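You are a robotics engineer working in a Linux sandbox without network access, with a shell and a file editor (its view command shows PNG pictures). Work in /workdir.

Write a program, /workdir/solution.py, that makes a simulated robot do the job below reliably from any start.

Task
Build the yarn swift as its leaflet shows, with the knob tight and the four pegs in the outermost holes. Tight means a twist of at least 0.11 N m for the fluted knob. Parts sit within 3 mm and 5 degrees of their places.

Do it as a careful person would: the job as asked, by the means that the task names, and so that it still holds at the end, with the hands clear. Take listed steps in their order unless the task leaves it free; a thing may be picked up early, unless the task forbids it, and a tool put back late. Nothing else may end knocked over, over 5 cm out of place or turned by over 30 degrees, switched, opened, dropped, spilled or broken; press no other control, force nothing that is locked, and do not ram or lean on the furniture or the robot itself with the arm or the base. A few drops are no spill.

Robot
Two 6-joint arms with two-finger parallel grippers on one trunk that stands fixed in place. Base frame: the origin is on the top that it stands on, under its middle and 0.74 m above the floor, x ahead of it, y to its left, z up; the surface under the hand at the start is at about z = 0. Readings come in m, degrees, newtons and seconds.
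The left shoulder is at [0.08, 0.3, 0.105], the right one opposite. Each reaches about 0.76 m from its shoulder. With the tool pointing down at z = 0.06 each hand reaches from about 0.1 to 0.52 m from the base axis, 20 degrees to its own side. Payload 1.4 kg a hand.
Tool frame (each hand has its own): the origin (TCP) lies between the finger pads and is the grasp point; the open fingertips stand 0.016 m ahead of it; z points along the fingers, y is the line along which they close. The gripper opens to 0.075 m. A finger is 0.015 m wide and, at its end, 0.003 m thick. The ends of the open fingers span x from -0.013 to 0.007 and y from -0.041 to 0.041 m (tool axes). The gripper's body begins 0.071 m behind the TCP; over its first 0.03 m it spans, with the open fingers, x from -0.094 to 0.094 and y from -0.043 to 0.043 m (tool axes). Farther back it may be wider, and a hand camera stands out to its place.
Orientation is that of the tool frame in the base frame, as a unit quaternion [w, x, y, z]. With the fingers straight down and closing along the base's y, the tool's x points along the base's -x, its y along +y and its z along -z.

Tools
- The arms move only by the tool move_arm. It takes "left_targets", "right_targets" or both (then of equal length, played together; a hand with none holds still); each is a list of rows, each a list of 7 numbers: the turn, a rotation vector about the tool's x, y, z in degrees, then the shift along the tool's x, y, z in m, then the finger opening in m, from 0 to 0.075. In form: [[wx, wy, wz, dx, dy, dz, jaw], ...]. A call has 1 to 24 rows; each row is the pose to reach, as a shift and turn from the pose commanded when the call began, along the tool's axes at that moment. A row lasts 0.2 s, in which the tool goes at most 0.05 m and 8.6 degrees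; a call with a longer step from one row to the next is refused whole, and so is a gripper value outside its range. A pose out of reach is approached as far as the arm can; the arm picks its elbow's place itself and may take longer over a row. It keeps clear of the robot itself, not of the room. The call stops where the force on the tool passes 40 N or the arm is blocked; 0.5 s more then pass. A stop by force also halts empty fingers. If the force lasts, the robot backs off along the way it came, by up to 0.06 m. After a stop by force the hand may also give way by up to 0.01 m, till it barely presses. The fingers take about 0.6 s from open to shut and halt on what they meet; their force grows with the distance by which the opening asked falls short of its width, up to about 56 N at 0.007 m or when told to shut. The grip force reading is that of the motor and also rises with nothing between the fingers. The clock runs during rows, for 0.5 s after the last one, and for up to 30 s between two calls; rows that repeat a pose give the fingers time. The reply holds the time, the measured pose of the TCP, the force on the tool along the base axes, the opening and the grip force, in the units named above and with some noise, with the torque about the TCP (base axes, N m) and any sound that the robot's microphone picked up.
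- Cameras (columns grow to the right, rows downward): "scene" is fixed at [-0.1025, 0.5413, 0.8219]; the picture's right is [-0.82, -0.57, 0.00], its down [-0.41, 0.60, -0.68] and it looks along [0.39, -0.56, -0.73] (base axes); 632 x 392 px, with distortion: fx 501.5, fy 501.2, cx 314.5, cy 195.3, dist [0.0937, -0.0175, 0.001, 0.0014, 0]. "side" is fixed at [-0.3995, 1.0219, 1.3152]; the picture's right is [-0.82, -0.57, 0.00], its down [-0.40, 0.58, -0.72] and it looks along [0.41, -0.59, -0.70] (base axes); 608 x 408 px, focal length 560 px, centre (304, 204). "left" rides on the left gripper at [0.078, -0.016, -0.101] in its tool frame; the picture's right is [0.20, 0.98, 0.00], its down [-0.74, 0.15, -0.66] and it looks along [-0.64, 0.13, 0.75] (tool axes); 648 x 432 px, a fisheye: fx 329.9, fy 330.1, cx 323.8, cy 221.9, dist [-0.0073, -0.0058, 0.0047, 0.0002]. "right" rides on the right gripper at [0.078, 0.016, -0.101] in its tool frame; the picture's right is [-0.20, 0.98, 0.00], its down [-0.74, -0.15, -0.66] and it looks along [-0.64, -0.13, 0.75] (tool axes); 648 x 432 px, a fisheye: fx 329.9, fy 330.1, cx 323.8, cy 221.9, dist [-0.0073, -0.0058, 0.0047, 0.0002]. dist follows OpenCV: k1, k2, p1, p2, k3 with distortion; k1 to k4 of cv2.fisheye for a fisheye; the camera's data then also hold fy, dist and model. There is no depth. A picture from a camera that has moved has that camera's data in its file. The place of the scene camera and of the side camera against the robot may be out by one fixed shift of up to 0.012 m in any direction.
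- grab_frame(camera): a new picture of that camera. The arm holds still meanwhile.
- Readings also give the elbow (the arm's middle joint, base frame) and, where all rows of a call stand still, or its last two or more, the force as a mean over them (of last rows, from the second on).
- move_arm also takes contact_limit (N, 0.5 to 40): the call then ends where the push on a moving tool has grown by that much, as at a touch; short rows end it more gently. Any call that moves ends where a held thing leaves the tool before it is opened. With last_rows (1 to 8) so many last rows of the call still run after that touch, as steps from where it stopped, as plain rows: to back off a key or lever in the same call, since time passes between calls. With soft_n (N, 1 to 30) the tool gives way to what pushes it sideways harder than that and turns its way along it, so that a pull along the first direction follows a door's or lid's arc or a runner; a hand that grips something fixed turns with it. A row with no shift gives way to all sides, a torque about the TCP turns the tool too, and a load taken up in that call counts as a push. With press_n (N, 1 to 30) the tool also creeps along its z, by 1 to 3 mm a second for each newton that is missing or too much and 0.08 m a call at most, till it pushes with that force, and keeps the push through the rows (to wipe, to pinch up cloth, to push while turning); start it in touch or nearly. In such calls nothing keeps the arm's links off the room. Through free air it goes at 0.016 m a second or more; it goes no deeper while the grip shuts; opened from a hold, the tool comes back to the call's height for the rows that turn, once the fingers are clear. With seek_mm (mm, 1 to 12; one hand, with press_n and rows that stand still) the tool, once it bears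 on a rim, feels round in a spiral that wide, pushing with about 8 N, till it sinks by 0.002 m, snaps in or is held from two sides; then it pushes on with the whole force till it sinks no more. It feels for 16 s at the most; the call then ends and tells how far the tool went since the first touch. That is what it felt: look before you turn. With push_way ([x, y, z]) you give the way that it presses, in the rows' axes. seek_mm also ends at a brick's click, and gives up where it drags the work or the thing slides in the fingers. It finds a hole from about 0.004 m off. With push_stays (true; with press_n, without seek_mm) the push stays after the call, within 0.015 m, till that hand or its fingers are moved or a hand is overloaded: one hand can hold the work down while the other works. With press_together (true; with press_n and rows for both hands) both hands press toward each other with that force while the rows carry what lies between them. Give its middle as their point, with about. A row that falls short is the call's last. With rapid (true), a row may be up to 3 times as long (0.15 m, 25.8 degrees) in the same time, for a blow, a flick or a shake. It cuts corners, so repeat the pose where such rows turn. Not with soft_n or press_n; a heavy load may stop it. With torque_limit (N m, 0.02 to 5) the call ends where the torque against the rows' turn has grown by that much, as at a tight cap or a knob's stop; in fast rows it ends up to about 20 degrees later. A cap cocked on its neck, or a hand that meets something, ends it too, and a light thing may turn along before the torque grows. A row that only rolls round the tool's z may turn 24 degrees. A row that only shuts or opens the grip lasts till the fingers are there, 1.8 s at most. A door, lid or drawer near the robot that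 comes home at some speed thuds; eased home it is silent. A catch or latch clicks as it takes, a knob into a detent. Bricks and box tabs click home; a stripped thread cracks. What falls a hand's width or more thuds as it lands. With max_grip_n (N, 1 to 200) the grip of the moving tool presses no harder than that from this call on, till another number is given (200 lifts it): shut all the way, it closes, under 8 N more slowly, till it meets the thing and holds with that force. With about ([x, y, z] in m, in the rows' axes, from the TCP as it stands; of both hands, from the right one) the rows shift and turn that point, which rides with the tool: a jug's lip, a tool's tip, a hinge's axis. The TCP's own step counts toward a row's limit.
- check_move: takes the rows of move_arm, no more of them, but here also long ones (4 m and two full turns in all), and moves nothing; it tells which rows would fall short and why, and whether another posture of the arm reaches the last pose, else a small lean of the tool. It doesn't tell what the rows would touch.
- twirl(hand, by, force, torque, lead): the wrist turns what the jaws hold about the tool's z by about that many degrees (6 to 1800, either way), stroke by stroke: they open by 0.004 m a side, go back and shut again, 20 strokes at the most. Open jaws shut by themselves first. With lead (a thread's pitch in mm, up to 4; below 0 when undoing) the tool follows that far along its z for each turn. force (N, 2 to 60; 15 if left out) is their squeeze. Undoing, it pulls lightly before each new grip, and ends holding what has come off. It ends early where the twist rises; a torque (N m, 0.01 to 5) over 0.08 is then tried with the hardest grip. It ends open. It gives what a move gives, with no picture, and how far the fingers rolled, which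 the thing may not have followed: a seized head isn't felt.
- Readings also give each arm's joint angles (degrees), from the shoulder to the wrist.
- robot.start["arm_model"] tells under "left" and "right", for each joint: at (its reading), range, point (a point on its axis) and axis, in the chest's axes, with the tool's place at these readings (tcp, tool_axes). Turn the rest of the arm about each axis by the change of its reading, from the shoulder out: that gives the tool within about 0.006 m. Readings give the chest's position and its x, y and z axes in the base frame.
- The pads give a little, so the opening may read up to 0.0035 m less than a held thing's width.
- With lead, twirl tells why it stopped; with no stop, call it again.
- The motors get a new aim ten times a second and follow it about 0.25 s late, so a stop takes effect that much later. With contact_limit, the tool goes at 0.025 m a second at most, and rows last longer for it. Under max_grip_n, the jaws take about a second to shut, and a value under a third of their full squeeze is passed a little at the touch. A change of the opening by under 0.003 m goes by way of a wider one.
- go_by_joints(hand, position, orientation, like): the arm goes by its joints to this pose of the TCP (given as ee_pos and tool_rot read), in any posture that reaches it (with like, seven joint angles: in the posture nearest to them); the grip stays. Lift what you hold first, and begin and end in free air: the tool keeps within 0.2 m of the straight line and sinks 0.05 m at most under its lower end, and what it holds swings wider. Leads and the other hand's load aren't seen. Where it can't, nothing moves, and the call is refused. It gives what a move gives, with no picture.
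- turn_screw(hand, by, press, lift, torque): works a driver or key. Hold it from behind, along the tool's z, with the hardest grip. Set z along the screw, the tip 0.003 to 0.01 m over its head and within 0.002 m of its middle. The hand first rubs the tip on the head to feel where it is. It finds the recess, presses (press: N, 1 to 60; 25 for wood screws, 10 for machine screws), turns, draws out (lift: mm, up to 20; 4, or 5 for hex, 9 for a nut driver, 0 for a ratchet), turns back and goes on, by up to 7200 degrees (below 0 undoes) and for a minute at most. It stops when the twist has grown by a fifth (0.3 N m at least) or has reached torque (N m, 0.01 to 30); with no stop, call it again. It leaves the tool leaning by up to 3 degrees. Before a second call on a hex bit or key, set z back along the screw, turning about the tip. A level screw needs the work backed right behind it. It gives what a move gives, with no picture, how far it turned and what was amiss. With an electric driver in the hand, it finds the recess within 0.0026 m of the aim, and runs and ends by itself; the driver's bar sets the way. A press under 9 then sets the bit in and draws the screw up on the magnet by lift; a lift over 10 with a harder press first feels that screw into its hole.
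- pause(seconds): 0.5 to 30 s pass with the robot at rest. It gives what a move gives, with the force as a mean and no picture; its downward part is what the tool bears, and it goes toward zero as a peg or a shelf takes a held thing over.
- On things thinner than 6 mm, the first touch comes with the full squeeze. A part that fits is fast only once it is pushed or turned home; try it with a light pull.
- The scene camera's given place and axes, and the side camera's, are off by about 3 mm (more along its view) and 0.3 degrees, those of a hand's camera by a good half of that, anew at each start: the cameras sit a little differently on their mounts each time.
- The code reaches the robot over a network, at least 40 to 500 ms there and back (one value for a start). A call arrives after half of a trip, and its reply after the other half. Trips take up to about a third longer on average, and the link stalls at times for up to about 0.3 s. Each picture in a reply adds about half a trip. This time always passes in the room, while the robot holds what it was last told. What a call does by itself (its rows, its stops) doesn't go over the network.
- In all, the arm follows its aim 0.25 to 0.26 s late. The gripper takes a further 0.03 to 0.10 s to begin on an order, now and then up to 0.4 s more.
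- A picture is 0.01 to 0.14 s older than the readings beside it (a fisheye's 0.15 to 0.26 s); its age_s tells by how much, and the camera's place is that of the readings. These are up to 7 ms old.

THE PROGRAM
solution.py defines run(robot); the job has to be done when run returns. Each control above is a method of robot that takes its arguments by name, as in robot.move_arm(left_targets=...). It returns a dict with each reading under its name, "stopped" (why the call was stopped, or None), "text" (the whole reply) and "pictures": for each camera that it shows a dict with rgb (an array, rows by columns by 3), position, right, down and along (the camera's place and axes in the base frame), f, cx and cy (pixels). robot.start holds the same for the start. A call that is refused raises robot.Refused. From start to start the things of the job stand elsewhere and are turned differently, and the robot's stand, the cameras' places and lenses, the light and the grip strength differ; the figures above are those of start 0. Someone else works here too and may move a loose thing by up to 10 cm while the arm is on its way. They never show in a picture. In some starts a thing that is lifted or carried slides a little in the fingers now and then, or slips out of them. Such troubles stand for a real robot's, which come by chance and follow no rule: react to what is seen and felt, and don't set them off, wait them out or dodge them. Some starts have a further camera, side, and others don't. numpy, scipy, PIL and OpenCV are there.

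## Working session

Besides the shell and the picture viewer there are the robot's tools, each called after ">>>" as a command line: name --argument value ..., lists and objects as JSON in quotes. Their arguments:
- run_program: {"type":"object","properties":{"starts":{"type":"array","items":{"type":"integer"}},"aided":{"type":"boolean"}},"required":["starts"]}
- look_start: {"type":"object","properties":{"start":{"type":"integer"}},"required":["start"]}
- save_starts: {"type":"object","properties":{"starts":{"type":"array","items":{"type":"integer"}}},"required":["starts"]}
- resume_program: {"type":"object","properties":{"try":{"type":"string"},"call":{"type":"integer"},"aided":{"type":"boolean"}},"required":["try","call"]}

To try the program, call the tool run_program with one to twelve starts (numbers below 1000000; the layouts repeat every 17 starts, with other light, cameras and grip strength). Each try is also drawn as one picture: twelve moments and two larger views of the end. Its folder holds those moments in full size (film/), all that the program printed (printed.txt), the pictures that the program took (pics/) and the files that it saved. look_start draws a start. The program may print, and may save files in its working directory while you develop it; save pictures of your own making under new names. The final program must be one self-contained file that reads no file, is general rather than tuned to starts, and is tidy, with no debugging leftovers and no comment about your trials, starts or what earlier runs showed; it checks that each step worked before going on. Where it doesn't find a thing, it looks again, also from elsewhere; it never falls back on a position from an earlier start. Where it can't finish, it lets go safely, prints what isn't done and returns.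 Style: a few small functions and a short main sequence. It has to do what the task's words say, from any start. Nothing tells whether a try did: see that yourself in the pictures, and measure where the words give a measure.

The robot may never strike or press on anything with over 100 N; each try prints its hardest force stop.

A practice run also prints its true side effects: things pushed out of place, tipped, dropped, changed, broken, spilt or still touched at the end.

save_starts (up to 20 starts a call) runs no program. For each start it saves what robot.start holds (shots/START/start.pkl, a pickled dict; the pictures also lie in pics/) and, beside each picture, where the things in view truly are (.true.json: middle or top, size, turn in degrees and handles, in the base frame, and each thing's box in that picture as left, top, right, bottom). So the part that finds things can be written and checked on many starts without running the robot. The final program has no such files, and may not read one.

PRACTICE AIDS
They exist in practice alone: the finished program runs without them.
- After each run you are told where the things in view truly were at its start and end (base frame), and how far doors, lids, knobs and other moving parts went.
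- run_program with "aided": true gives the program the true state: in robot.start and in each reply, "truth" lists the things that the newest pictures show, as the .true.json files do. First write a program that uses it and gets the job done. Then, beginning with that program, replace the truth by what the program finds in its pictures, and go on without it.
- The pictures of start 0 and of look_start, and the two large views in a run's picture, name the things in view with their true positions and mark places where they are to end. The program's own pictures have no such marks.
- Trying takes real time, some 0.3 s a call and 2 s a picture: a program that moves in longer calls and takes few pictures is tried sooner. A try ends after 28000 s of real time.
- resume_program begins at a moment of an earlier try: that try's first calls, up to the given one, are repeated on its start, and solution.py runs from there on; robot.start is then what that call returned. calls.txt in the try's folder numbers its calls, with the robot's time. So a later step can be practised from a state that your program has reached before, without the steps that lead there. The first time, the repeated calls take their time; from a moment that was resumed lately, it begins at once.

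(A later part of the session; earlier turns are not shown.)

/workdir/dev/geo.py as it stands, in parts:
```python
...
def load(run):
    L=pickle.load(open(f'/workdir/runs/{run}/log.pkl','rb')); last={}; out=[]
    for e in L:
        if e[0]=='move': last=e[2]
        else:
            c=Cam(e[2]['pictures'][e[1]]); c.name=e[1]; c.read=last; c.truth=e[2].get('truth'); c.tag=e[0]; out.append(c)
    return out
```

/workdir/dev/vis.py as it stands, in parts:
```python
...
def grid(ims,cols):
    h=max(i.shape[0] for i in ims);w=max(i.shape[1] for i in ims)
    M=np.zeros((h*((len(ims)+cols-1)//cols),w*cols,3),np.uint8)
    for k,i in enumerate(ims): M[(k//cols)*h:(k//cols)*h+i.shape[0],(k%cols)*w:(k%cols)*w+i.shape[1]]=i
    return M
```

```bash
cd /workdir/dev/src; cat > 10_geometry.py <<'E'
"""Builds the yarn swift: spacer, crossed arms, washer and knob on the bolt, then the four pegs.

One Kalman filter holds the errors of both robot arms and the poses of all parts. It is fed by
fitting the outlines of the parts to the pictures of the hand cameras. Grips and paths are chosen
against that model, and every step is looked at before the next one begins.
Lengths are in metres, angles in degrees, and poses are 4 x 4 matrices.
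"""
import cv2
import numpy as np
from numpy.linalg import inv, norm
from scipy.spatial.transform import Rotation


class Trouble(Exception):
    """A step did not go as planned."""


# ---------------------------------------------------------------- poses and arm kinematics

X, Y, Z = range(3)


def shift(x=0.0, y=0.0, z=0.0):
    offset = np.stack(np.broadcast_arrays(x, y, z), -1)
    pose = np.tile(np.eye(4), offset.shape[:-1] + (1, 1))
    pose[..., :3, 3] = offset
    return pose


def turn(axis, degrees):
    angle, i, j = np.radians(degrees), (axis + 1) % 3, (axis + 2) % 3
    pose = np.tile(np.eye(4), np.shape(angle) + (1, 1))
    pose[..., i, i] = pose[..., j, j] = np.cos(angle)
    pose[..., j, i], pose[..., i, j] = np.sin(angle), -np.sin(angle)
    return pose


def apply(pose, points):
    return np.asarray(points) @ np.swapaxes(pose[..., :3, :3], -1, -2) + pose[..., None, :3, 3]


def origin(pose):
    return pose[..., :3, 3]


def pose_of(position, axes):
    pose = shift(*position)
    pose[:3, :3] = axes
    return pose


def from_twist(twist):
    return pose_of(twist[:3], Rotation.from_rotvec(twist[3:], degrees=True).as_matrix())


def to_twist(pose):
    return np.r_[origin(pose), Rotation.from_matrix(pose[:3, :3]).as_rotvec(degrees=True)]


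def adjoint(pose):
    """Maps a small twist in the axes of a pose to the axes of its parent."""
    axes, matrix = pose[:3, :3], np.zeros((6, 6))
    matrix[:3, :3] = matrix[3:, 3:] = axes
    matrix[:3, 3:] = np.radians(np.cross(origin(pose), axes.T).T)
    return matrix


def angle_of(y, x):
    return np.degrees(np.arctan2(y, x))


def wrap(degrees):
    return (degrees + 180) % 360 - 180


def ramp(value, zero, one):
    return np.clip((value - zero) / (one - zero), 0, 1)


DOWN = turn(Y, 180)
LINKS = [(np.eye(4), Z), (shift(0.02), Y), (shift(z=0.264) @ turn(Y, -90), Y),
         (shift(0.245, 0, 0.06) @ turn(Y, -90), Y), (shift(z=-0.074), X), (DOWN, Z)]
FLANGE = shift(0.044, 0, 0.1662)
JOINT_LOW = np.array([-148, -88, 2, -88, -88, -118])
JOINT_HIGH = np.array([148, 118, 175, 88, 88, 118])


def link_poses(joints):
    """The poses of the six links and of the tool, seen from the shoulder."""
    poses = [np.eye(4)]
    for k, (link, axis) in enumerate(LINKS):
        poses.append(poses[-1] @ link @ turn(axis, joints[..., k]))
    return poses[1:] + [poses[-1] @ FLANGE]


def joints_for(tool):
    """The joint angles for a tool pose seen from the shoulder; NaN where it is too far."""
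    wrist = origin(tool @ inv(FLANGE))
    yaw = angle_of(wrist[..., 1], wrist[..., 0])
    axes = turn(Z, -yaw) @ tool
    pitch = angle_of(-axes[..., 0, 2], -axes[..., 2, 2])
    swing = np.degrees(np.arcsin(np.clip(axes[..., 1, 2], -1, 1)))
    roll = angle_of(axes[..., 1, 0], axes[..., 1, 1])
    out = np.hypot(wrist[..., 0], wrist[..., 1]) - 0.02 + 0.074 * np.sin(np.radians(pitch))
    up = wrist[..., 2] + 0.074 * np.cos(np.radians(pitch))
    upper, fore = 0.264, np.hypot(0.245, 0.06)
    cosine = (out ** 2 + up ** 2 - upper ** 2 - fore ** 2) / (2 * upper * fore)
    bend = np.arccos(np.where(abs(cosine) <= 1, cosine, np.nan))
    shoulder = angle_of(out, up) - angle_of(fore * np.sin(bend), upper + fore * np.cos(bend))
    elbow = np.degrees(bend) + angle_of(0.06, 0.245)
    return np.stack([yaw, shoulder, elbow, pitch + 180 - shoulder - elbow, swing, roll], -1)


# ---------------------------------------------------------------- shapes of the parts

def ring(radius, count, height=0.0):
    angle = (np.arange(count) + 0.5) * 2 * np.pi / count
    return np.stack([radius * np.cos(angle), radius * np.sin(angle), np.full(count, height)], 1)


def densify(polygon, step=0.001):
    closed = np.vstack([polygon, polygon[:1]])
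    along = np.r_[0, np.cumsum(norm(np.diff(closed, axis=0), axis=1))]
    stops = np.arange(0, along[-1], step)
    return np.stack([np.interp(stops, along, closed[:, k]) for k in range(3)], 1)


class Solid:
    """A box with rounded upright corners and rounded edges: a bar, a drum or a ball."""

    def __init__(self, colour, length, width, bottom, top, corner, edge=0.0, lobes=None):
        self.colour, self.corner, self.edge = colour, corner, edge
        self.middle = np.array([0, 0, (bottom + top) / 2])
        self.half = np.array([length, width, top - bottom]) / 2
        self.core = self.half - [corner, corner, edge]
        level = ring(1, 96)
        plan = np.sign(level) * self.core + (corner - edge) * level
        if lobes is not None:
            centres = ring(corner - lobes, 6)
            plan = centres[np.argmax(level @ centres.T, 1)] + (lobes - edge) * level
        rise = np.radians(np.r_[-90:0:15, -1, 1, 15:91:15])[:, None, None]
        height = (np.sign(rise) * self.core[Z] + edge * np.sin(rise)) * [0, 0, 1]
        self.vertices = (self.middle + plan + edge * np.cos(rise) * level + height).reshape(-1, 3)

    def distance(self, points):
        x, y, z = np.moveaxis(abs(points - self.middle) - self.core, -1, 0)
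        flat = np.hypot(np.maximum(x, 0), np.maximum(y, 0)) + np.minimum(np.maximum(x, y), 0)
        flat -= self.corner - self.edge
        inside = np.minimum(np.maximum(flat, z), 0)
        return np.hypot(np.maximum(flat, 0), np.maximum(z, 0)) + inside - self.edge

    def depth(self, eye, rays):
        """How far the rays go till they meet this solid; infinite where they miss it."""
        along = rays @ (self.middle - eye)
        near = np.flatnonzero(norm(eye + along[:, None] * rays - self.middle, axis=1) < norm(self.half))
        depth, gone = np.full(len(rays), np.inf), np.maximum(along[near] - norm(self.half), 0)
        for _ in range(12 if len(near) else 0):
            gap = self.distance(eye + gone[:, None] * rays[near])
            gone = gone + gap
            depth[near] = np.where(gap < 0.001, gone, np.inf)
        return depth

    def outline(self, eye):
        ahead = self.middle + np.clip(eye - self.middle, -self.half, self.half) - eye
        right = np.cross(ahead, [0.48, 0.6, 0.64])
        seen = (self.vertices - eye) @ np.array([right, np.cross(ahead, right) / norm(ahead), ahead]).T
        hull = cv2.convexHull(np.float32(1000 * seen[:, :2] / seen[:, 2:]), returnPoints=False)
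        return densify(self.vertices[hull[:, 0]])


class Hole:
    """The rim of a hole in a top face."""

    def __init__(self, colour, radius, x, height):
        self.colour, self.rim = colour, densify(ring(radius, 32, height) + [x, 0, 0], 0.0005)

    def outline(self, eye):
        return self.rim


def drum(colour, radius, bottom, top, edge=0.0, lobes=None):
    return Solid(colour, 2 * radius, 2 * radius, bottom, top, radius, edge, lobes)


def bar_shapes(floor_of_middle_hole):
    holes = [Hole("light wood", 0.0052, x, 0.02) for x in BAR_HOLES]
    return [Solid("light wood", 0.44, 0.0337, 0, 0.02, 0.008, 0.0015),
            Hole("light wood", 0.0052, 0, floor_of_middle_hole)] + holes


BAR_HOLES = (0.2, -0.2, 0.16, -0.16, 0.12, -0.12)
BLOCK_HOLES = (-0.0675, -0.0225, 0.0225, 0.0675)
BOLT_TOP = 0.09
SHAPES = {
    "foot": [drum("dark wood", 0.08, 0, 0.026, 0.008), drum(None, 0.005, 0.026, BOLT_TOP)],
    "lower arm": bar_shapes(0.01),
    "upper arm": bar_shapes(0.02),
    "block": [Solid("light wood", 0.19, 0.05, 0, 0.024, 0.004, 0.002)],
    "spacer": [drum("black", 0.0238, 0, 0.022, 0.0005)],
    "washer": [drum("white", 0.0186, 0, 0.008, 0.0003), Hole("white", 0.006, 0, 0.008)],
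    "knob": [drum("red", 0.018, 0.007, 0.026, 0.002, lobes=0.004), drum("red", 0.0097, 0, 0.007)],
    "peg": [drum("dark wood", 0.007, 0.015, 0.11), drum("dark wood", 0.0104, 0.1046, 0.1254, 0.0104),
            drum("dark wood", 0.0045, 0, 0.015)],
}
E
cat > 20_filter.py <<'E'


# ---------------------------------------------------------------- what is known about the poses

def spread(x=0.0, y=0.0, z=0.0, rx=0.0, ry=0.0, rz=0.0):
    """Standard deviations of a pose along and about its own axes, given in mm and degrees."""
    return np.array([x / 1000, y / 1000, z / 1000, rx, ry, rz])


class Belief:
    """An error-state Kalman filter over a tree of frames."""

    SIZE = 6 * 32

    def __init__(self):
        self.frames, self.covariance = [], np.zeros((self.SIZE, self.SIZE))

    def save(self):
        return self.covariance.copy(), [(frame.parent, frame.offset) for frame in self.frames]

    def restore(self, saved, correction=None):
        self.covariance = saved[0].copy()
        for frame, (parent, offset) in zip(self.frames, saved[1]):
            frame.parent, frame.offset = parent, offset
            if correction is not None and correction[frame.rows].any():
                frame.offset = offset @ from_twist(correction[frame.rows])

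    def posterior(self, information):
        covariance = np.linalg.solve(np.eye(self.SIZE) + self.covariance @ information, self.covariance)
        return (covariance + covariance.T) / 2

    def observe(self, frame, reference, pose, deviation):
        """Takes in that the frame has this pose in the reference; a deviation of 0 leaves it open."""
        weight = np.where(deviation > 0, 1 / np.maximum(deviation, 1e-9) ** 2, 0)
        rows = inv(adjoint(frame.pose)) @ (frame.jacobian() - reference.jacobian())
        miss = to_twist(inv(frame.pose) @ reference.pose @ pose)
        self.covariance = self.posterior(rows.T * weight @ rows)
        self.restore(self.save(), self.covariance @ (rows.T * weight @ miss))


class Frame:
    """A pose in the tree: that of its parent, then a given step, then an uncertain offset."""

    def __init__(self, belief, parent, given=np.eye(4), deviation=spread()):
        self.belief, self.given = belief, given
        self.rows = slice(6 * len(belief.frames), 6 * len(belief.frames) + 6)
        belief.frames.append(self)
        self.reset(parent, np.eye(4), deviation)

    @property
    def pose(self):
        step = self.given @ self.offset
        return self.parent.pose @ step if self.parent else step

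    def jacobian(self):
        matrix = self.parent.jacobian() if self.parent else np.zeros((6, Belief.SIZE))
        matrix[:, self.rows] = adjoint(self.pose)
        return matrix

    def rides_on(self, other):
        return self is other or (self.parent is not None and self.parent.rides_on(other))

    def reset(self, parent, offset, deviation):
        self.parent, self.offset = parent, offset
        self.loosen(deviation, keep=0.0)

    def loosen(self, deviation, keep=1.0):
        covariance = self.belief.covariance
        covariance[self.rows] *= keep
        covariance[:, self.rows] *= keep
        covariance[self.rows, self.rows] += np.diag(deviation ** 2)

    def attach(self, parent):
        """Changes the parent and keeps the pose and all that is known about it."""
        change = np.eye(Belief.SIZE)
        change[self.rows] = inv(adjoint(self.pose)) @ (self.jacobian() - parent.jacobian())
        self.belief.covariance = change @ self.belief.covariance @ change.T
        self.offset, self.parent = inv(parent.pose) @ self.pose, parent


class Part(Frame):
    """A part of the kit. It has no parent as long as its place is not known."""

    def __init__(self, belief, kind):
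        super().__init__(belief, None)
        self.kind, self.shapes = kind, SHAPES[kind]
        self.solids = [shape for shape in self.shapes if isinstance(shape, Solid)]


class Arm:
    """The model of one robot arm, with the errors of its base, its joints and its camera."""

    PLAY = spread(0.7, 0.7, 0.7, 0.2, 0.2, 0.2)

    def __init__(self, table, name, start):
        belief, self.name, self.side = table.belief, name, 1 if name == "left" else -1
        self.stand = shift(0.06, 0.3 * self.side, 0.105)
        self.base = link = Frame(belief, table, self.stand, spread(15, 15, 12, 0.8, 0.8, 0.5))
        self.links = []
        for (_, axis), error in zip(LINKS, (0.8, 0.8, 0.8, 3, 3, 3)):
            link = Frame(belief, link, deviation=error * np.eye(6)[3 + axis])
            self.links.append(link)
        self.tool = Frame(belief, link, FLANGE, self.PLAY)
        tool = self.read_tool(start)
        self.mount = inv(tool) @ camera_pose(start["pictures"][name])
        self.camera = Frame(belief, self.tool, self.mount, spread(1.5, 1.5, 1.5, 0.25, 0.25, 0.25))
        self.joints = joints_for(inv(self.stand) @ tool)
        self.take(tool)
        belief.observe(self.tool, table, tool, spread(6, 6, 6))

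    def read_tool(self, reply):
        w, x, y, z = reply[self.name + "_tool_rot"]
        return pose_of(reply[self.name + "_ee_pos"], Rotation.from_quat([x, y, z, w]).as_matrix())

    def take(self, read_tool):
        """Follows a reading. The farther the arm has gone, the less is known of its play."""
        joints = joints_for(inv(self.stand) @ read_tool)
        keep = 0.99 * np.exp(-norm(joints - self.joints) / 25)
        self.joints = joints
        for frame, (link, axis), angle in zip(self.links, LINKS, joints):
            frame.given = link @ turn(axis, angle)
        self.tool.offset = from_twist(keep * to_twist(self.tool.offset))
        self.tool.loosen(np.sqrt(1 - keep ** 2) * self.PLAY, keep)

    def errors(self):
        return np.array([to_twist(frame.offset)[3 + axis] for frame, (_, axis) in zip(self.links, LINKS)])

    def readings_at(self, tools):
        """What the joints read when the tool truly has these poses."""
        return joints_for(inv(self.base.pose) @ tools @ inv(self.tool.offset)) - self.errors()


def camera_pose(picture):
    axes = np.array([picture["right"], picture["down"], picture["along"]]).T
    return pose_of(picture["position"], Rotation.from_matrix(axes).as_matrix())
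E
cat > 30_vision.py <<'E'


# ---------------------------------------------------------------- pictures

FINGER = np.array([[6, 0, 16], [-7, 0, 16], [6, 3, 16], [-7, 3, 16], [6, 0, -66], [6, 30, -50],
                   [6, 30, -66], [-55, 0, -52], [-55, 30, -66], [-55, 0, -66]]) / 1000


def sample(image, pixels):
    pixels = np.float32(pixels)
    return cv2.remap(image, pixels[..., 0], pixels[..., 1], cv2.INTER_LINEAR)


def likeness(colour, tones):
    """How well pixels fit a colour. Tones are red - green, green - blue and green, as logarithms
    and with those of the table taken off."""
    red, yellow, light = np.moveaxis(tones, -1, 0)
    warm = red + yellow
    if colour == "table":
        return ramp(abs(warm), 0.14, 0.07) * ramp(light, -1.0, -0.7)
    if colour == "black":
        return ramp(light, -0.5, -0.8) * ramp(warm, 0.55, 0.4)
    if colour == "white":
        return ramp(light, -0.35, 0.0) * ramp(warm, 0.06, 0.14) * ramp(warm, 0.55, 0.4)
    if colour == "red":
        return ramp(red - yellow, 0.3, 0.6)
    wood = ramp(warm, 0.3, 0.5) * ramp(red - yellow, 0.5, 0.3)
    return wood * (ramp(light, -1.3, -0.8) if colour == "light wood" else ramp(light, -0.1, -0.45))


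class View:
    """A picture of a hand camera."""

    def __init__(self, arm, picture, jaw, earlier=None):
        self.arm, self.read_tool = arm, camera_pose(picture) @ inv(arm.mount)
        self.focal, self.centre = [picture["f"], picture["fy"]], [picture["cx"], picture["cy"]]
        self.distortion = np.r_[picture["dist"][::-1], 1]
        rgb = cv2.GaussianBlur(np.float32(picture["rgb"]), (0, 0), 0.7)
        self.clear = self.clear_area(rgb, jaw)
        red, green, blue = np.moveaxis(np.log(rgb + 8), -1, 0)
        tones = np.stack([red - green, green - blue, green], -1)
        self.table = self.table_tone(tones, earlier)
        self.tones = tones - self.table

    def pixels(self, points):
        """Projects points that are given in the camera's axes."""
        radius = np.hypot(points[..., 0], points[..., 1]) + 1e-12
        angle = np.arctan2(radius, points[..., 2])
        scale = angle * np.polyval(self.distortion, np.minimum(angle, 1.4) ** 2) / radius
        return points[..., :2] * scale[..., None] * self.focal + self.centre

    def clear_area(self, rgb, jaw):
        """Where neither the gripper nor the rim of the lens is in the way."""
        height, width = rgb.shape[:2]
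        rows, columns = np.mgrid[:height, :width]
        clear = np.uint8(np.hypot(columns - self.centre[0], rows - self.centre[1]) < 0.54 * width)
        clear[int(0.75 * height):, int(0.17 * width):int(0.83 * width)] = 0
        for side in (1, -1):
            finger = (FINGER + [0, jaw / 2, 0]) * [1, side, 1]
            corners = self.pixels(apply(inv(self.arm.mount @ self.arm.camera.offset), finger))
            cv2.fillConvexPoly(clear, cv2.convexHull(np.int32(corners)), 0)
        return np.float32(cv2.erode(clear, np.ones((11, 11)), borderValue=0))

    def table_tone(self, tones, earlier):
        """The table is the bluest large surface. Its hue stays, its brightness follows the exposure."""
        tones = cv2.blur(tones, (5, 5))[::4, ::4][self.clear[::4, ::4] > 0]
        tones = tones[tones[:, 2] > np.log(60)]
        warm = tones[:, 0] + tones[:, 1]
        if earlier is None:
            return np.median(tones[warm < np.percentile(warm, 8) + 0.1], 0)
        table = tones[abs(warm - earlier[0] - earlier[1]) < 0.06]
        return np.float32([*earlier[:2], np.median(table[:, 2])]) if len(table) > 300 else earlier

    def recall(self):
        """Sets the arm's model to the moment of this picture and gives the camera's pose."""
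        self.arm.take(self.read_tool)
        return self.arm.camera.pose


class Trace:
    """The visible points of one outline, and where the picture has edges near them."""

    def __init__(self, view, camera, part, shape):
        self.view, self.part, self.shape = view, part, shape
        pose = part.pose
        points = apply(pose, shape.outline(origin(inv(pose) @ camera)))
        pixels = view.pixels(apply(inv(camera), points))
        tangent = np.roll(pixels, -1, 0) - np.roll(pixels, 1, 0)
        length = norm(tangent, axis=1) + 1e-9
        self.points, self.pixels = points, pixels
        self.normals = tangent[:, ::-1] * [1, -1] / length[:, None]
        spaced = np.diff(np.cumsum(length) // 6, prepend=-1) > 0
        self.select(spaced & (sample(view.clear, pixels[None])[0] > 0.99))

    def select(self, chosen):
        self.points, self.pixels, self.normals = self.points[chosen], self.pixels[chosen], self.normals[chosen]

    def linearise(self, camera):
        """How each point moves across the outline, in pixels, with a twist of its part."""
        nudged = self.view.pixels(apply(inv(camera), self.points + 1e-5 * np.eye(3)[:, None]))
        slope = np.einsum("kni,ni->nk", nudged - self.pixels, self.normals) / 1e-5
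        self.slopes = np.hstack([slope, np.radians(np.cross(self.points, slope))])
        self.jacobian = self.part.jacobian() - self.view.arm.camera.jacobian()

    def search(self, covariance, narrowing):
        """Finds the best edge across the outline at each point, within what the belief allows."""
        doubt = np.einsum("ni,ij,nj->n", self.slopes, self.jacobian @ covariance @ self.jacobian.T, self.slopes)
        self.window = np.clip(narrowing * np.minimum(2 * np.sqrt(abs(doubt)), 40), 1.5, None)
        steps = np.arange(-4 - int(1.5 * self.window.max()), 5 + int(1.5 * self.window.max()))
        across = self.pixels[:, None] + steps[:, None] * self.normals[:, None]
        sideways = self.normals[:, None, ::-1] * [1, -1]
        tones = sum(sample(self.view.tones, across + k * sideways) for k in (-1, 0, 1)) / 3
        contrast = norm((tones[:, 2:] - tones[:, :-2]) * [2, 2, 0.7], axis=2)
        fit = likeness(self.shape.colour, tones)
        strength = contrast[:, 1:-1] * fit[:, :-4] * (1 - 0.6 * fit[:, 4:])
        strength *= (contrast[:, 1:-1] >= contrast[:, :-2]) & (contrast[:, 1:-1] >= contrast[:, 2:])
        strength *= sample(self.view.clear, across[:, 2:-2])
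        best = np.argmax(np.sqrt(strength) * np.exp(-0.3 * (steps[2:-2] / self.window[:, None]) ** 2), 1)
        each = np.arange(len(best))
        before, peak, after = (contrast[each, best + k] for k in range(3))
        between = 0.5 * (before - after) / np.minimum(before - 2 * peak + after, -1e-6)
        self.misses = steps[best + 2] + np.clip(between, -0.5, 0.5)
        self.found = strength[each, best] > 0.09

    def evidence(self, step):
        """Information matrix and vector, with outliers and a common widening of the outline left out."""
        rest = self.misses - self.slopes @ (self.jacobian @ step)
        weight = self.found / (1 + (rest / (0.45 * self.window)) ** 2)
        weight /= (0.3 * self.window) ** 2 * max(1, len(rest) / 25)
        rows = np.hstack([self.slopes, self.misses[:, None]])
        mean = weight @ rows
        sums = rows.T * weight @ rows - np.outer(mean, mean) / (weight.sum() + 1 / 0.5 ** 2)
        return self.jacobian.T @ sums[:6, :6] @ self.jacobian, self.jacobian.T @ sums[:6, 6]

    def agrees(self):
        return self.found & (abs(self.misses) < 1.5)


def visible_traces(view, parts, others):
    """The outlines of the parts, less what is hidden or lies before something of the same colour."""
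    camera = view.arm.camera.pose
    traces = [Trace(view, camera, part, shape) for part in parts for shape in part.shapes if shape.colour]
    traces = [trace for trace in traces if len(trace.points)]
    if not traces:
        return []
    rays = np.vstack([trace.points for trace in traces]) - origin(camera)
    reach = norm(rays, axis=1)
    owner = np.repeat(np.arange(len(traces)), [len(trace.points) for trace in traces])
    visible = reach < 0.75
    for part in others:
        seen = inv(part.pose)
        for solid in part.solids:
            depth = solid.depth(origin(seen @ camera), rays / reach[:, None] @ seen[:3, :3].T)
            itself = [t.part is part and (t.shape is solid or isinstance(t.shape, Hole)) for t in traces]
            alike = [t.shape.colour == solid.colour and isinstance(t.shape, Solid) for t in traces]
            limit = np.where(np.array(alike)[owner], 10, reach - 0.003)
            visible &= np.array(itself)[owner] | (depth > limit)
    for k, trace in enumerate(traces):
        trace.select(visible[owner == k])
    return [trace for trace in traces if len(trace.points) >= 4]


def fit_outlines(belief, view, parts, others):
    """Corrects the belief till the outlines of the parts lie on the edges of the picture."""
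    saved, correction, narrowing, fine_rounds = belief.save(), np.zeros(Belief.SIZE), 1.0, 0
    covariance, traces = belief.covariance, []
    while fine_rounds < 3:
        traces, step = visible_traces(view, parts, others), np.zeros(Belief.SIZE)
        if not traces:
            break
        for trace in traces:
            trace.linearise(view.arm.camera.pose)
            trace.search(belief.covariance, narrowing)
        for _ in range(3):
            matrix, vector = map(sum, zip(*(trace.evidence(step) for trace in traces)))
            covariance = belief.posterior(matrix)
            step = covariance @ (vector + matrix @ correction) - correction
        correction += step
        belief.restore(saved, correction)
        narrowing *= 0.6
        fine_rounds += max(trace.window.max() for trace in traces) <= 2
    belief.covariance = covariance
    return traces


def support(traces, part):
    """How many points of a part's outlines lie on an edge, and how many should."""
    votes = [trace.agrees() for trace in traces if trace.part.rides_on(part) and
             (trace.part is part or part.kind == "block")]
    return np.array([sum(vote.sum() for vote in votes), sum(map(len, votes))])


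def digest(belief, view, parts, others):
    """Takes in a picture. Parts that are not where they should be have no say."""
    view.recall()
    saved = belief.save()
    traces = fit_outlines(belief, view, parts, others)
    counts = {part: support(traces, part) for part in parts}
    trusted = [part for part in parts if counts[part][0] >= 0.35 * counts[part][1]]
    if len(trusted) < len(parts):
        belief.restore(saved)
        traces = fit_outlines(belief, view, trusted, others)
        counts.update({part: support(traces, part) for part in trusted})
    return counts
E
cd ..; cat > build.py <<'E'
import glob,sys
src=''.join(open(f).read() for f in sorted(glob.glob('/workdir/dev/src/*.py')))
open('/workdir/dev/sol.py','w').write(src)
if len(sys.argv)>1:
    extra=''.join(open('/workdir/dev/'+f).read() for f in sys.argv[1:] if f!='clean')
    open('/workdir/solution.py','w').write(src+extra)
print(len(src.split('\n')),'lines')
E
cat > off.py <<'E'
import sys,glob,pickle,json,time
sys.path.insert(0,'/workdir/dev')
import numpy as np, cv2
from sol import *
from vis import save,grid,crop
from PIL import Image
np.set_printoptions(precision=4,suppress=True,linewidth=200)
KIND={'swift foot':'foot','thick spacer':'spacer','nylon washer':'washer','lower swift arm':'lower arm','upper swift arm':'upper arm','swift peg':'peg','fluted knob':'knob','peg block':'block'}
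def survey_log(s):
    run=glob.glob(f'/workdir/runs/01[78]_start{s}')[0]
    L=pickle.load(open(run+'/log.pkl','rb'))
    start=pickle.load(open(f'/workdir/shots/{s%17}/start.pkl','rb'))
    pics=[(e[1],e[2]['pictures'][e[1]]) for e in L if e[0]!='move' and e[1]!='scene']
    T=[]
    for e in L:
        for t in e[2].get('truth') or []:
            if not any(t['name']==o['name'] and np.hypot(*(np.array(t['centre'])-o['centre'])[:2])<0.005 for o in T): T.append(t)
    return start,pics,T
def true_pose(t):
    k=KIND.get(t['name'])
    return shift(*t['centre'][:2],t['foot_top_z'][0])@turn(Z,t['yaw']+(90 if k=='block' else 30 if k=='knob' else 0))
def draw(view,rgb,traces,k=2):
    im=cv2.resize(rgb,None,fx=k,fy=k,interpolation=cv2.INTER_CUBIC)
    im[cv2.resize(view.clear,None,fx=k,fy=k)<0.5]//=2
    for t in traces:
        for u,a,f in zip(t.pixels,t.agrees(),t.found):
            cv2.circle(im,tuple(int(v) for v in np.round(((u+0.5)*k-0.5)*8)),8 if k>1 else 5,(0,255,0) if a else (255,255,0) if f else (255,0,0),-1,cv2.LINE_AA,3)
    return im
E
python build.py; cat > /tmp/a.py <<'E'
import sys; sys.path.insert(0,'/workdir/dev')
from off import *
s=int(sys.argv[1]); start,pics,T=survey_log(s)
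B=Belief(); table=Frame(B,None); arms={n:Arm(table,n,start) for n in('left','right')}
parts=[]
for t in T:
    if t['name'] in KIND:
        p=Part(B,KIND[t['name']]); p.reset(table,true_pose(t),spread(.5,.5,0,0,0,.3)); parts.append(p)
tone={}; V=[]
for n,p in pics:
    v=View(arms[n],p,0,tone.get(n)); tone[n]=v.table; V.append(v)
ims=[]
for rnd in range(2):
  for v,(n,p) in zip(V,pics):
    t0=time.time(); v.recall(); tr=fit_outlines(B,v,parts,parts)
    print(n,round(time.time()-t0,2),[(q.kind[:5],*map(int,support(tr,q))) for q in parts if support(tr,q)[1]],to_twist(v.arm.tool.offset)*[1000,1000,1000,1,1,1]) if rnd else None
    if rnd: ims.append(draw(v,p['rgb'],tr))
for a in arms.values(): print(a.errors(),to_twist(a.base.offset),to_twist(a.camera.offset))
save('/workdir/pics/m.png',ims[int(sys.argv[2])])
E
python /tmp/a.py 24 3
```

```text
544 lines
left 0.13 [('lower', 217, 220), ('peg', 15, 15), ('block', 27, 27)] [ 0.5395  0.0735 -0.3867 -0.0651  0.1971 -0.0587]
left 0.22 [('lower', 290, 306), ('peg', 46, 63), ('peg', 53, 63), ('peg', 51, 52), ('block', 77, 77)] [-0.3485 -0.2867 -0.1731  0.121  -0.1766  0.2023]
left 0.26 [('foot', 108, 110), ('space', 31, 31), ('washe', 21, 25), ('lower', 234, 236), ('upper', 111, 113), ('peg', 66, 73), ('peg', 67, 73), ('peg', 60, 67), ('peg', 58, 60), ('knob', 8, 9), ('block', 104, 104)] [-0.6522  0.3557  0.1307 -0.0235 -0.0019 -0.1763]
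left 0.21 [('foot', 130, 132), ('space', 37, 37), ('washe', 19, 28), ('lower', 199, 208), ('upper', 154, 163), ('peg', 43, 53), ('peg', 5, 5), ('block', 67, 67)] [-0.2202  0.4252 -0.8142  0.0635 -0.1134  0.1108]
left 0.24 [('foot', 117, 117), ('space', 33, 33), ('washe', 17, 26), ('lower', 200, 225), ('upper', 35, 47), ('peg', 39, 41), ('peg', 10, 10), ('peg', 6, 6), ('peg', 27, 27), ('knob', 17, 18), ('block', 95, 95)] [ 0.4305 -0.415  -0.2846  0.1215  0.1572  0.0878]
left 0.18 [('foot', 75, 75), ('upper', 79, 80), ('peg', 46, 53), ('peg', 25, 25), ('peg', 18, 18), ('peg', 22, 22), ('block', 102, 102)] [ 0.1526 -0.258   1.0762  0.0414 -0.0309 -0.1383]
right 0.15 [('washe', 10, 11), ('upper', 138, 144), ('knob', 22, 36)] [-0.0532 -0.2947 -0.1023  0.0195 -0.0427  0.1346]
right 0.13 [('washe', 35, 51), ('upper', 194, 203), ('knob', 29, 42)] [-0.249  -0.0443 -0.3152 -0.0727 -0.1375 -0.103 ]
right 0.23 [('foot', 108, 118), ('space', 50, 54), ('washe', 27, 43), ('lower', 7, 7), ('upper', 231, 240), ('peg', 15, 15), ('peg', 40, 42), ('peg', 46, 48), ('peg', 43, 47), ('knob', 27, 37), ('block', 71, 71)] [ 0.2317  0.5848  0.5569 -0.2327  0.1086 -0.0555]
right 0.2 [('foot', 128, 141), ('space', 53, 59), ('lower', 23, 24), ('upper', 140, 140), ('peg', 8, 8), ('peg', 28, 29), ('peg', 48, 51), ('peg', 48, 52), ('knob', 26, 33), ('block', 77, 77)] [-0.3556  0.2125 -0.1754 -0.0639 -0.0613 -0.2143]
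right 0.23 [('foot', 108, 116), ('space', 50, 52), ('washe', 32, 40), ('lower', 76, 83), ('upper', 169, 178), ('peg', 52, 54), ('peg', 50, 51), ('peg', 45, 49), ('peg', 43, 44), ('knob', 22, 28), ('block', 78, 78)] [0.033  0.0104 0.2308 0.1106 0.2918 0.122 ]
right 0.16 [('foot', 119, 130), ('space', 53, 56), ('washe', 32, 43), ('upper', 135, 146), ('peg', 7, 7), ('peg', 7, 7), ('block', 39, 39)] [ 0.1806 -0.0171 -0.362   0.1877 -0.0671  0.031 ]
[ 0.5225  0.0608 -0.657   6.1214 -1.2272 -1.9019] [ 0.0221  0.0018 -0.012  -0.3623 -0.7661  0.211 ] [ 0.0003  0.0007 -0.0023  0.3129 -0.1447 -0.1511]
[-0.057   0.4934 -0.6383  0.8479 -0.939   2.4197] [ 0.0009  0.0002 -0.0059  0.0837 -1.0645 -0.025 ] [ 0.0009  0.001   0.0002 -0.0757  0.152   0.0881]
```

```bash
cd /workdir/dev; python /tmp/a.py 24 8 >/dev/null
```

```text
(no output)
```

View /workdir/pics/m.png

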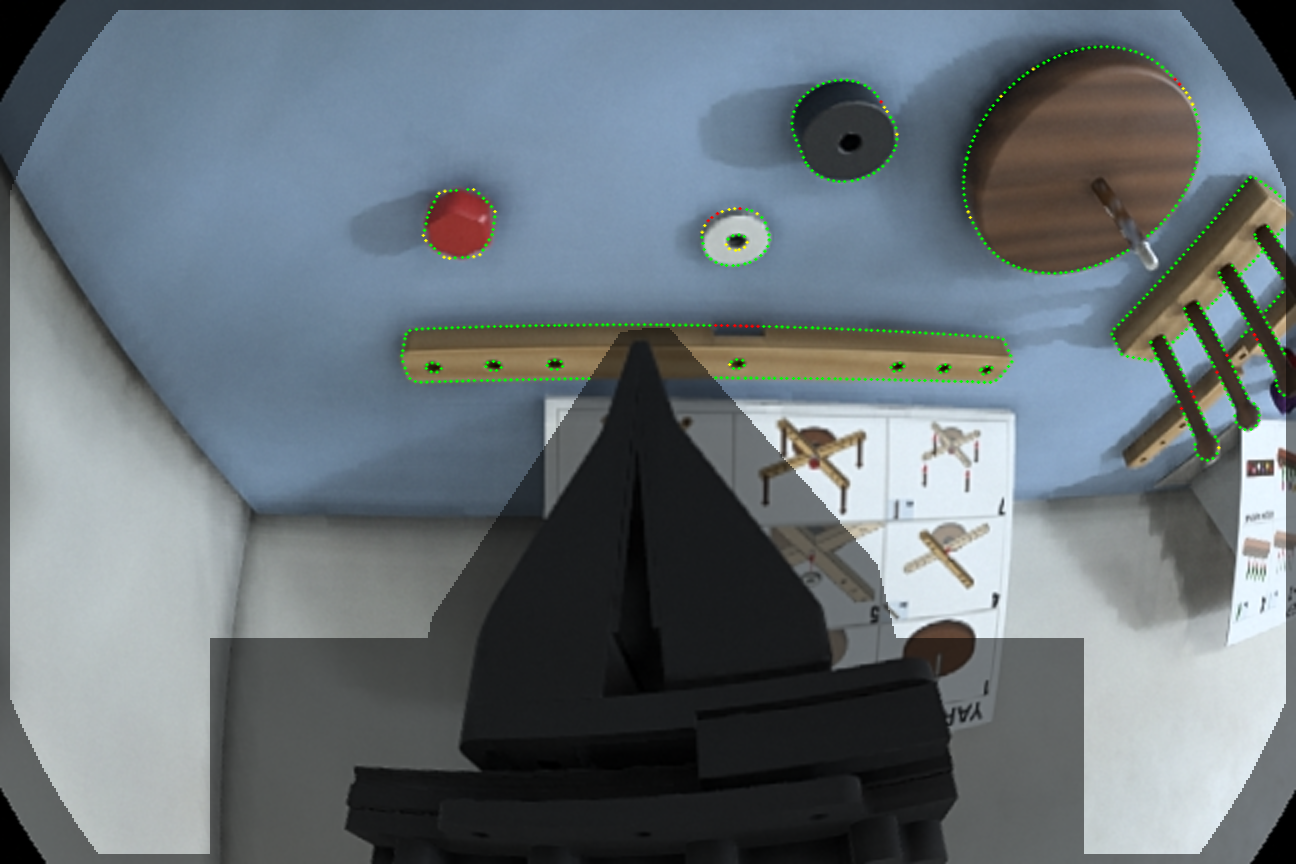

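```bash
cd /workdir/dev; cat > /tmp/a.py <<'E'
import sys; sys.path.insert(0,'/workdir/dev')
from off import *
ims=[]
for s in (24,17,25,31,32,28):
    start,pics,T=survey_log(s)
    B=Belief(); table=Frame(B,None); arms={n:Arm(table,n,start) for n in('left','right')}
    parts=[]
    for t in T:
        if t['name'] in KIND:
            p=Part(B,KIND[t['name']]); p.reset(table,true_pose(t),spread(.5,.5,0,0,0,.3)); parts.append(p)
    tone={}; V=[]
    for n,p in pics:
        v=View(arms[n],p,0,tone.get(n)); tone[n]=v.table; V.append(v)
    got={'knob':[],'washer':[]}
    for rnd in range(2):
      for v,(n,p) in zip(V,pics):
        v.recall(); tr=fit_outlines(B,v,parts,parts)
        if rnd:
          for k in got:
            t=[t for t in tr if t.part.kind==k]
            if t and len(t[0].pixels)>25:
                c=t[0].pixels.mean(0).astype(int)
                if min(c)>32 and c[0]<615: 
                    im=draw(v,p['rgb'],[],3); 
                    for tt in t:
                        for u,a,f in zip(tt.pixels,tt.agrees(),tt.found): cv2.circle(im,tuple(int(x) for x in np.round(((u+0.5)*3-0.5)*8)),8,(0,255,0) if a else (255,255,0) if f else (0,0,255),-1,cv2.LINE_AA,3)
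                    got[k].append((len(t[0].pixels),im[(c[1]-32)*3:(c[1]+32)*3,(c[0]-32)*3:(c[0]+32)*3]))
    for k in got: ims+=[x[1] for x in sorted(got[k],key=lambda x:-x[0])[:3]]
save('/workdir/pics/m.png',grid(ims,7))
E
python /tmp/a.py
```

```text
(no output)
```

View /workdir/pics/m.png

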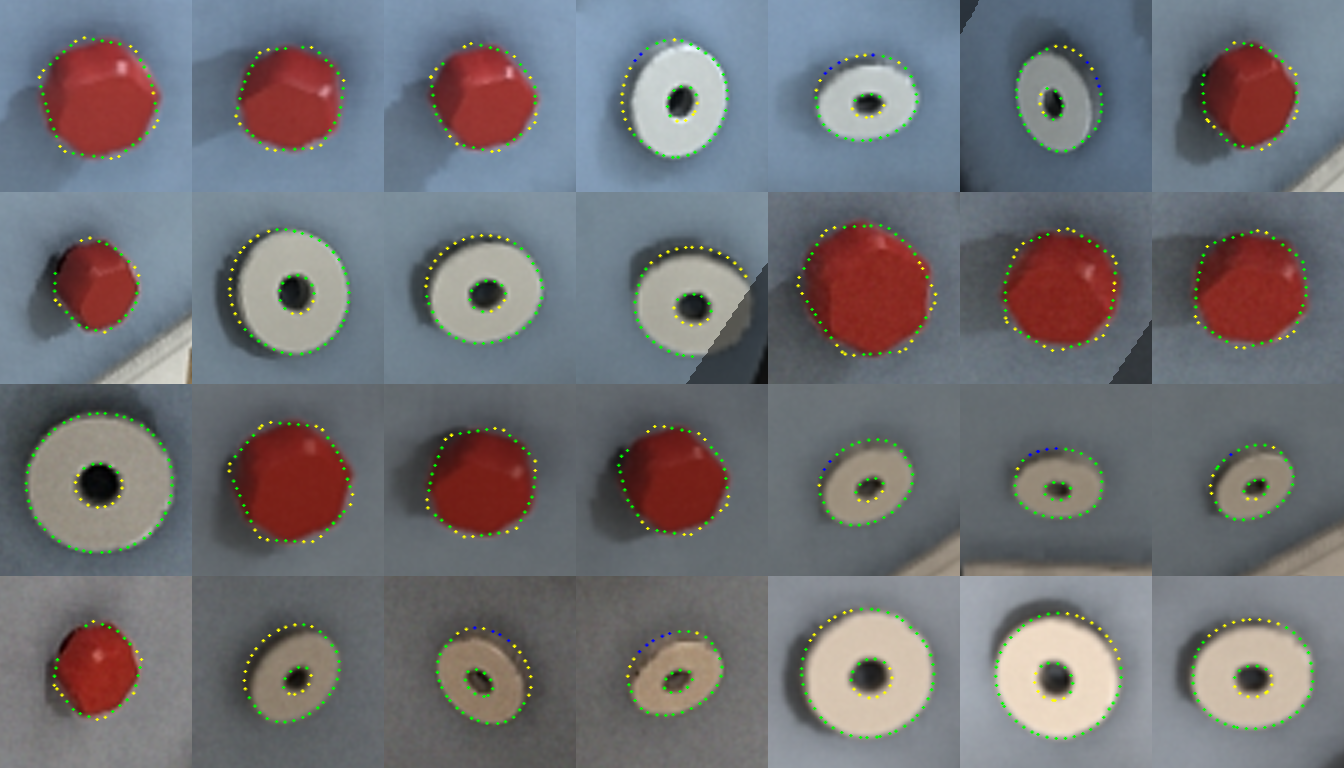

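```bash
cd /workdir/dev; python - <<'E'
import re
f='src/10_geometry.py'; s=open(f).read()
s=s.replace('''    "washer": [drum("white", 0.0186, 0, 0.008, 0.0003), Hole("white", 0.006, 0, 0.008)],''','''    "washer": [drum(None, 0.0186, 0, 0.007), drum("white", 0.0186, 0.0078, 0.008),
               Hole("white", 0.0055, 0, 0.008)],''')
open(f,'w').write(s)
f='off.py'; s=open(f).read()
s=s.replace("90 if k=='block' else 30 if k=='knob' else 0","90 if k=='block' else 0")
open(f,'w').write(s)
E
python build.py; cat > /tmp/a.py <<'E'
import sys; sys.path.insert(0,'/workdir/dev')
from off import *
import collections
D=collections.defaultdict(list); E=[]
for s in range(17,34):
    start,pics,T=survey_log(s)
    B=Belief(); table=Frame(B,None); arms={n:Arm(table,n,start) for n in('left','right')}
    parts=[]
    for t in T:
        if t['name'] in KIND:
            p=Part(B,KIND[t['name']]); p.reset(table,true_pose(t),spread(.4,.4,0,0,0,.3)); parts.append(p)
    tone={}; V=[]
    for n,p in pics:
        v=View(arms[n],p,0,tone.get(n)); tone[n]=v.table; V.append(v)
    for rnd in range(2):
      for v,(n,p) in zip(V,pics):
        v.recall(); tr=fit_outlines(B,v,parts,parts)
        if rnd:
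          for t in tr:
            d=norm(t.points-origin(v.arm.camera.pose),axis=1); ok=t.found&(abs(t.misses)<2.5)
            i=t.part.shapes.index(t.shape); i=min(i,2) if 'arm' in t.part.kind else i
            if ok.sum()>5: D[t.part.kind,i].append((np.mean((t.misses*d/330)[ok])*1000,np.std(t.misses[ok]),t.agrees().mean(),d.mean()))
    for n,a in arms.items():
        a.take(a.read_tool(start)); e=origin(a.tool.pose)-origin(a.read_tool(start))
        print(s,n[0],a.errors().round(1),(to_twist(a.base.offset)*[1e3,1e3,1e3,1,1,1]).round(1),(to_twist(a.camera.offset)*[1e3,1e3,1e3,1,1,1]).round(1),(e*1000).round(1))
        E.append(np.r_[a.errors(),to_twist(a.base.offset)*[1e3,1e3,1e3,1,1,1],to_twist(a.camera.offset)*[1e3,1e3,1e3,1,1,1],e*1000])
print(np.mean(E,0).round(2));print(np.std(E,0).round(2))
for k,v in sorted(D.items()):
    v=np.array(v); c=v[:,3]<0.3; print(k,len(v),v.mean(0).round(2),v[c].mean(0).round(2))
E
python /tmp/a.py
```

```text
545 lines
17 l [-0.2  0.4  0.1  2.5  2.4 -2.9] [10.5 -2.4 -7.6  0.1 -1.2 -0.1] [ 0.5  0.5  0.2  0.1 -0.1 -0.1] [-0.5  1.1 -0.6]
17 r [-0.1  0.8 -1.2  4.9  1.1  1.4] [17.7 -5.5 -7.3 -0.1 -0.6 -0. ] [ 1.1  0.6 -3.4  0.1  0.1 -0. ] [ 2.  -1.9  1.7]
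18 l [ 0.1  0.5 -0.2 -0.   0.6 -0.3] [-1.3 -2.  -0.6  0.2 -1.   0. ] [ 0.3 -0.1 -0.8  0.   0.  -0. ] [-0.7  0.2  3. ]
18 r [-0.2  0.6 -0.9  2.6  0.8  2. ] [ 8.2 -1.2 -7.2  0.  -1.  -0.1] [ 1.6  1.2 -1.4  0.2  0.  -0.1] [0.6 0.9 0.7]
19 l [ 0.1  1.  -0.4 -3.4  1.4 -0.2] [-15.9  -2.4  -1.4  -0.2  -1.1   0. ] [-0.3  0.2 -0.4  0.2 -0.1 -0. ] [ 0.1  2.2 -1. ]
19 r [-0.5  1.  -0.9  1.9  2.5  0.6] [ 4.3 -2.9 -3.5 -0.5 -1.  -0.2] [ 0.   0.7 -1.4  0.   0.   0. ] [-0.   0.8  1.9]
20 l [ 0.3  0.4 -1.  -3.1  0.2  1.3] [-17.4  -1.5  -3.2  -0.1  -0.8   0.1] [ 0.8  0.9 -1.2  0.4  0.1  0. ] [-0.9  3.   0.7]
20 r [-0.1  0.1  0.3 -1.2 -0.3 -5.2] [-4.   2.8  0.3  0.2 -0.7 -0.1] [-0.4 -1.4 -1.7  0.1 -0.  -0. ] [-0.1 -3.3  1.8]
21 l [ 0.   0.5 -0.7 -0.2  1.1 -1.9] [-3.1 -0.9 -5.  -0.1 -1.2  0. ] [-0.2 -0.7 -2.1  0.1  0.1  0.1] [-4.7  2.5 -1.9]
21 r [-0.2  0.8 -0.  -0.2  1.1 -0.6] [ 0.4 -0.3 -3.9 -0.4 -1.5 -0.1] [-0.3  1.5  1.1  0.1  0.   0.1] [1.1 0.9 0.4]
22 l [-0.2  0.3 -0.4 -3.4  0.5 -0.6] [-13.5   0.2  -3.9   0.3  -0.7  -0.1] [ 2.  -0.6 -2.5 -0.1 -0.2 -0.3] [ 0.6 -1.   4.9]
22 r [-0.1  0.7 -0.5 -0.9  0.2  2.8] [-4.4 -3.7 -2.7 -0.  -1.2 -0. ] [-0.3 -1.1 -3.1  0.2 -0.1 -0. ] [ 0.6 -1.6  1.6]
23 l [ 0.1  0.4 -0.6 -3.5  1.1  3.2] [-17.   -3.6  -1.9  -0.1  -0.4   0. ] [ 1.   0.9  0.4  0.1 -0.1 -0.1] [ 0.2  2.5 -1.9]
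23 r [-0.6  0.1 -0.  -2.4  2.8 -1.1] [-10.2  -2.5  -1.4  -0.5  -0.8  -0.3] [ 0.7  1.   2.   0.2 -0.  -0.1] [-0.1 -0.5  0.7]
24 l [ 0.5  0.1 -0.7  6.2 -1.2 -1.9] [ 22.2   1.9 -12.5  -0.4  -0.8   0.2] [ 0.4  0.7 -2.4  0.3 -0.1 -0.2] [-0.4  0.8  0.4]
24 r [-0.   0.3 -0.6  0.9 -0.9  2.5] [ 1.1  0.5 -5.6  0.  -1.  -0. ] [ 0.8  1.2  0.3 -0.1  0.1  0.1] [-0.6 -0.7  1.5]
25 l [ 0.4  0.3 -0.4  2.7 -2.2 -2.3] [ 9.4  4.2 -6.1  0.  -1.4  0.1] [ 0.7 -0.9 -3.4  0.3  0.  -0. ] [-0.5 -1.1  4.3]
25 r [ 0.3  0.5 -0.3  2.7 -1.6  1.3] [10.8 -1.1 -6.3  0.  -0.9  0.1] [-0.2  2.   0.9  0.   0.1  0.1] [ 0.9 -2.2 -0.4]
26 l [ 0.1  0.4 -0.4 -1.4  0.2 -3. ] [-7.4  1.  -5.6  0.1 -0.9  0. ] [ 0.1  1.   0.9  0.   0.  -0. ] [-4.6  6.  -3.6]
26 r [-0.2  0.4 -1.1  3.4 -1.5  0.7] [ 9.7  2.5 -7.2 -0.2 -1.1 -0.1] [ 0.5  0.3 -2.7  0.3  0.2  0.1] [-0.8 -2.5  3.9]
27 l [ 1.   0.6 -0.6 -3.8 -1.8 -0.9] [-17.3  -0.5  -4.1   0.2  -1.    0.4] [ 0.9  2.9  2.2  0.3  0.1 -0. ] [ 0.9  2.3 -1.6]
27 r [-0.4  0.8 -0.5 -0.5  1.6 -0.2] [-5.  -2.5 -2.  -0.4 -1.3 -0.2] [-0.9  0.6 -0.9  0.2  0.2  0.2] [-1.  -1.6  2.8]
28 l [ 0.   0.4 -0.4  0.9  0.3  1.9] [ 2.4 -0.6 -6.3 -0.1 -1.5  0. ] [-0.1  1.1 -0.2  0.3 -0.2 -0.2] [0.1 2.3 2.6]
28 r [-0.4  0.8 -0.6  2.   2.2 -1.9] [ 7.3 -1.9 -5.3 -0.2 -1.4 -0.2] [ 0.3  0.7 -1.2  0.1  0.1  0.1] [ 1.2 -0.5  2.4]
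29 l [ 0.1  0.3 -0.6 -4.1  1.2  4.3] [-22.6  -5.6  -1.3  -0.4  -0.7   0. ] [-1.1  0.8 -0.3  0.2 -0.   0.1] [-2.9  1.9  1.1]
29 r [ 0.5  0.1 -1.2  3.8 -1.8 -2.2] [10.4  2.3 -5.4  0.1 -0.   0.2] [ 1.2  1.2 -1.   0.2  0.1 -0. ] [-0.7 -1.3  2. ]
30 l [ 0.3  0.3 -0.6  1.9 -0.5  1.6] [ 6.3 -1.5 -4.5  0.  -0.6  0.1] [ 0.3  0.9 -0.6  0.1  0.   0. ] [0.5 0.8 1.4]
30 r [ 0.1 -0.4 -0.8  3.1 -0.9 -1.4] [ 9.8  1.9 -7.  -0.2 -0.3  0. ] [ 0.6  0.5 -1.6  0.1 -0.  -0.1] [-0.2 -0.9  2.3]
31 l [ 0.1  0.1 -0.8  0.9  2.4 -0.9] [-0.1 -2.7 -5.   0.1 -0.7  0. ] [-0.4  1.1 -0.4  0.2  0.   0.1] [-0.7  4.1  2.4]
31 r [ 0.1  0.3 -1.2  1.1  0.4 -1.1] [ 1.4 -0.8 -5.8 -0.  -0.7  0. ] [ 0.6  0.3 -2.7  0.3  0.1 -0. ] [ 1.1 -0.1  2.2]
32 l [ 0.6  0.7 -0.6  3.7 -0.2  1.5] [13.4 -0.6 -8.5 -0.  -0.8  0.2] [ 0.  -0.5 -1.5  0.1  0.1  0.1] [ 2.7 -7.8 -5.3]
32 r [-0.3  0.1 -0.5  2.9 -0.4  0. ] [10.4  0.4 -7.5  0.  -0.9 -0.1] [ 0.3  1.1 -0.1  0.1  0.1  0. ] [ 0.3 -3.2  1.4]
33 l [ 0.2  0.2  0.2 -0.4 -0.6  0.6] [-1.8 -0.1 -3.9 -0.1 -1.3  0.1] [ 1.  -0.2 -0.4  0.2 -0.  -0.1] [-1.3 -0.1  1.8]
33 r [-0.   0.6 -0.5  1.8  1.1  2. ] [ 6.4 -4.2 -5.2 -0.1 -1.  -0. ] [-0.1  0.4 -1.8  0.1  0.   0. ] [0.8 0.1 0.7]
[ 0.03  0.42 -0.55  0.63  0.32 -0.03  0.62 -0.98 -4.84 -0.08 -0.92  0.01  0.33  0.56 -0.91  0.15  0.02 -0.01 -0.2   0.06  1.02]
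[ 0.33  0.29  0.37  2.66  1.34  2.01 10.84  2.27  2.59  0.2   0.34  0.13  0.65  0.86  1.41  0.11  0.09  0.1   1.5   2.45  2.11]
('block', 0) 148 [-0.05  0.3   0.99  0.43] [0.29 0.31 1.   0.29]
('foot', 0) 151 [-0.63  0.41  0.93  0.43] [0.02 0.26 0.99 0.28]
('knob', 0) 123 [-1.17  0.42  0.9   0.44] [-0.64  0.39  0.97  0.28]
('lower arm', 0) 142 [-0.24  0.38  0.94  0.48] [0.28 0.44 1.   0.28]
('lower arm', 1) 72 [0.91 0.25 0.95 0.41] [nan nan nan nan]
('lower arm', 2) 272 [0.82 0.31 0.93 0.37] [0.69 0.32 0.91 0.27]
('peg', 0) 463 [-0.44  0.37  0.94  0.41] [-0.07  0.51  0.9   0.27]
('peg', 1) 319 [-0.81  0.47  0.9   0.38] [-0.43  0.42  0.94  0.25]
('spacer', 0) 108 [-0.86  0.26  0.94  0.4 ] [-0.36  0.31  0.84  0.28]
('upper arm', 0) 142 [-0.03  0.32  0.94  0.48] [0.52 0.54 0.93 0.28]
('upper arm', 1) 82 [0.82 0.25 0.95 0.39] [0.83 0.28 0.92 0.29]
('upper arm', 2) 322 [0.75 0.28 0.96 0.4 ] [0.6  0.26 0.95 0.28]
('washer', 1) 111 [0.59 0.34 0.95 0.43] [0.46 0.28 0.99 0.28]
('washer', 2) 86 [0.81 0.26 0.96 0.4 ] [0.76 0.39 0.89 0.28]/tmp/a.py:29: RuntimeWarning: Mean of empty slice.
  v=np.array(v); c=v[:,3]<0.3; print(k,len(v),v.mean(0).round(2),v[c].mean(0).round(2))
numpy/_core/_methods.py:136: RuntimeWarning: invalid value encountered in divide
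  ret = um.true_divide(
```

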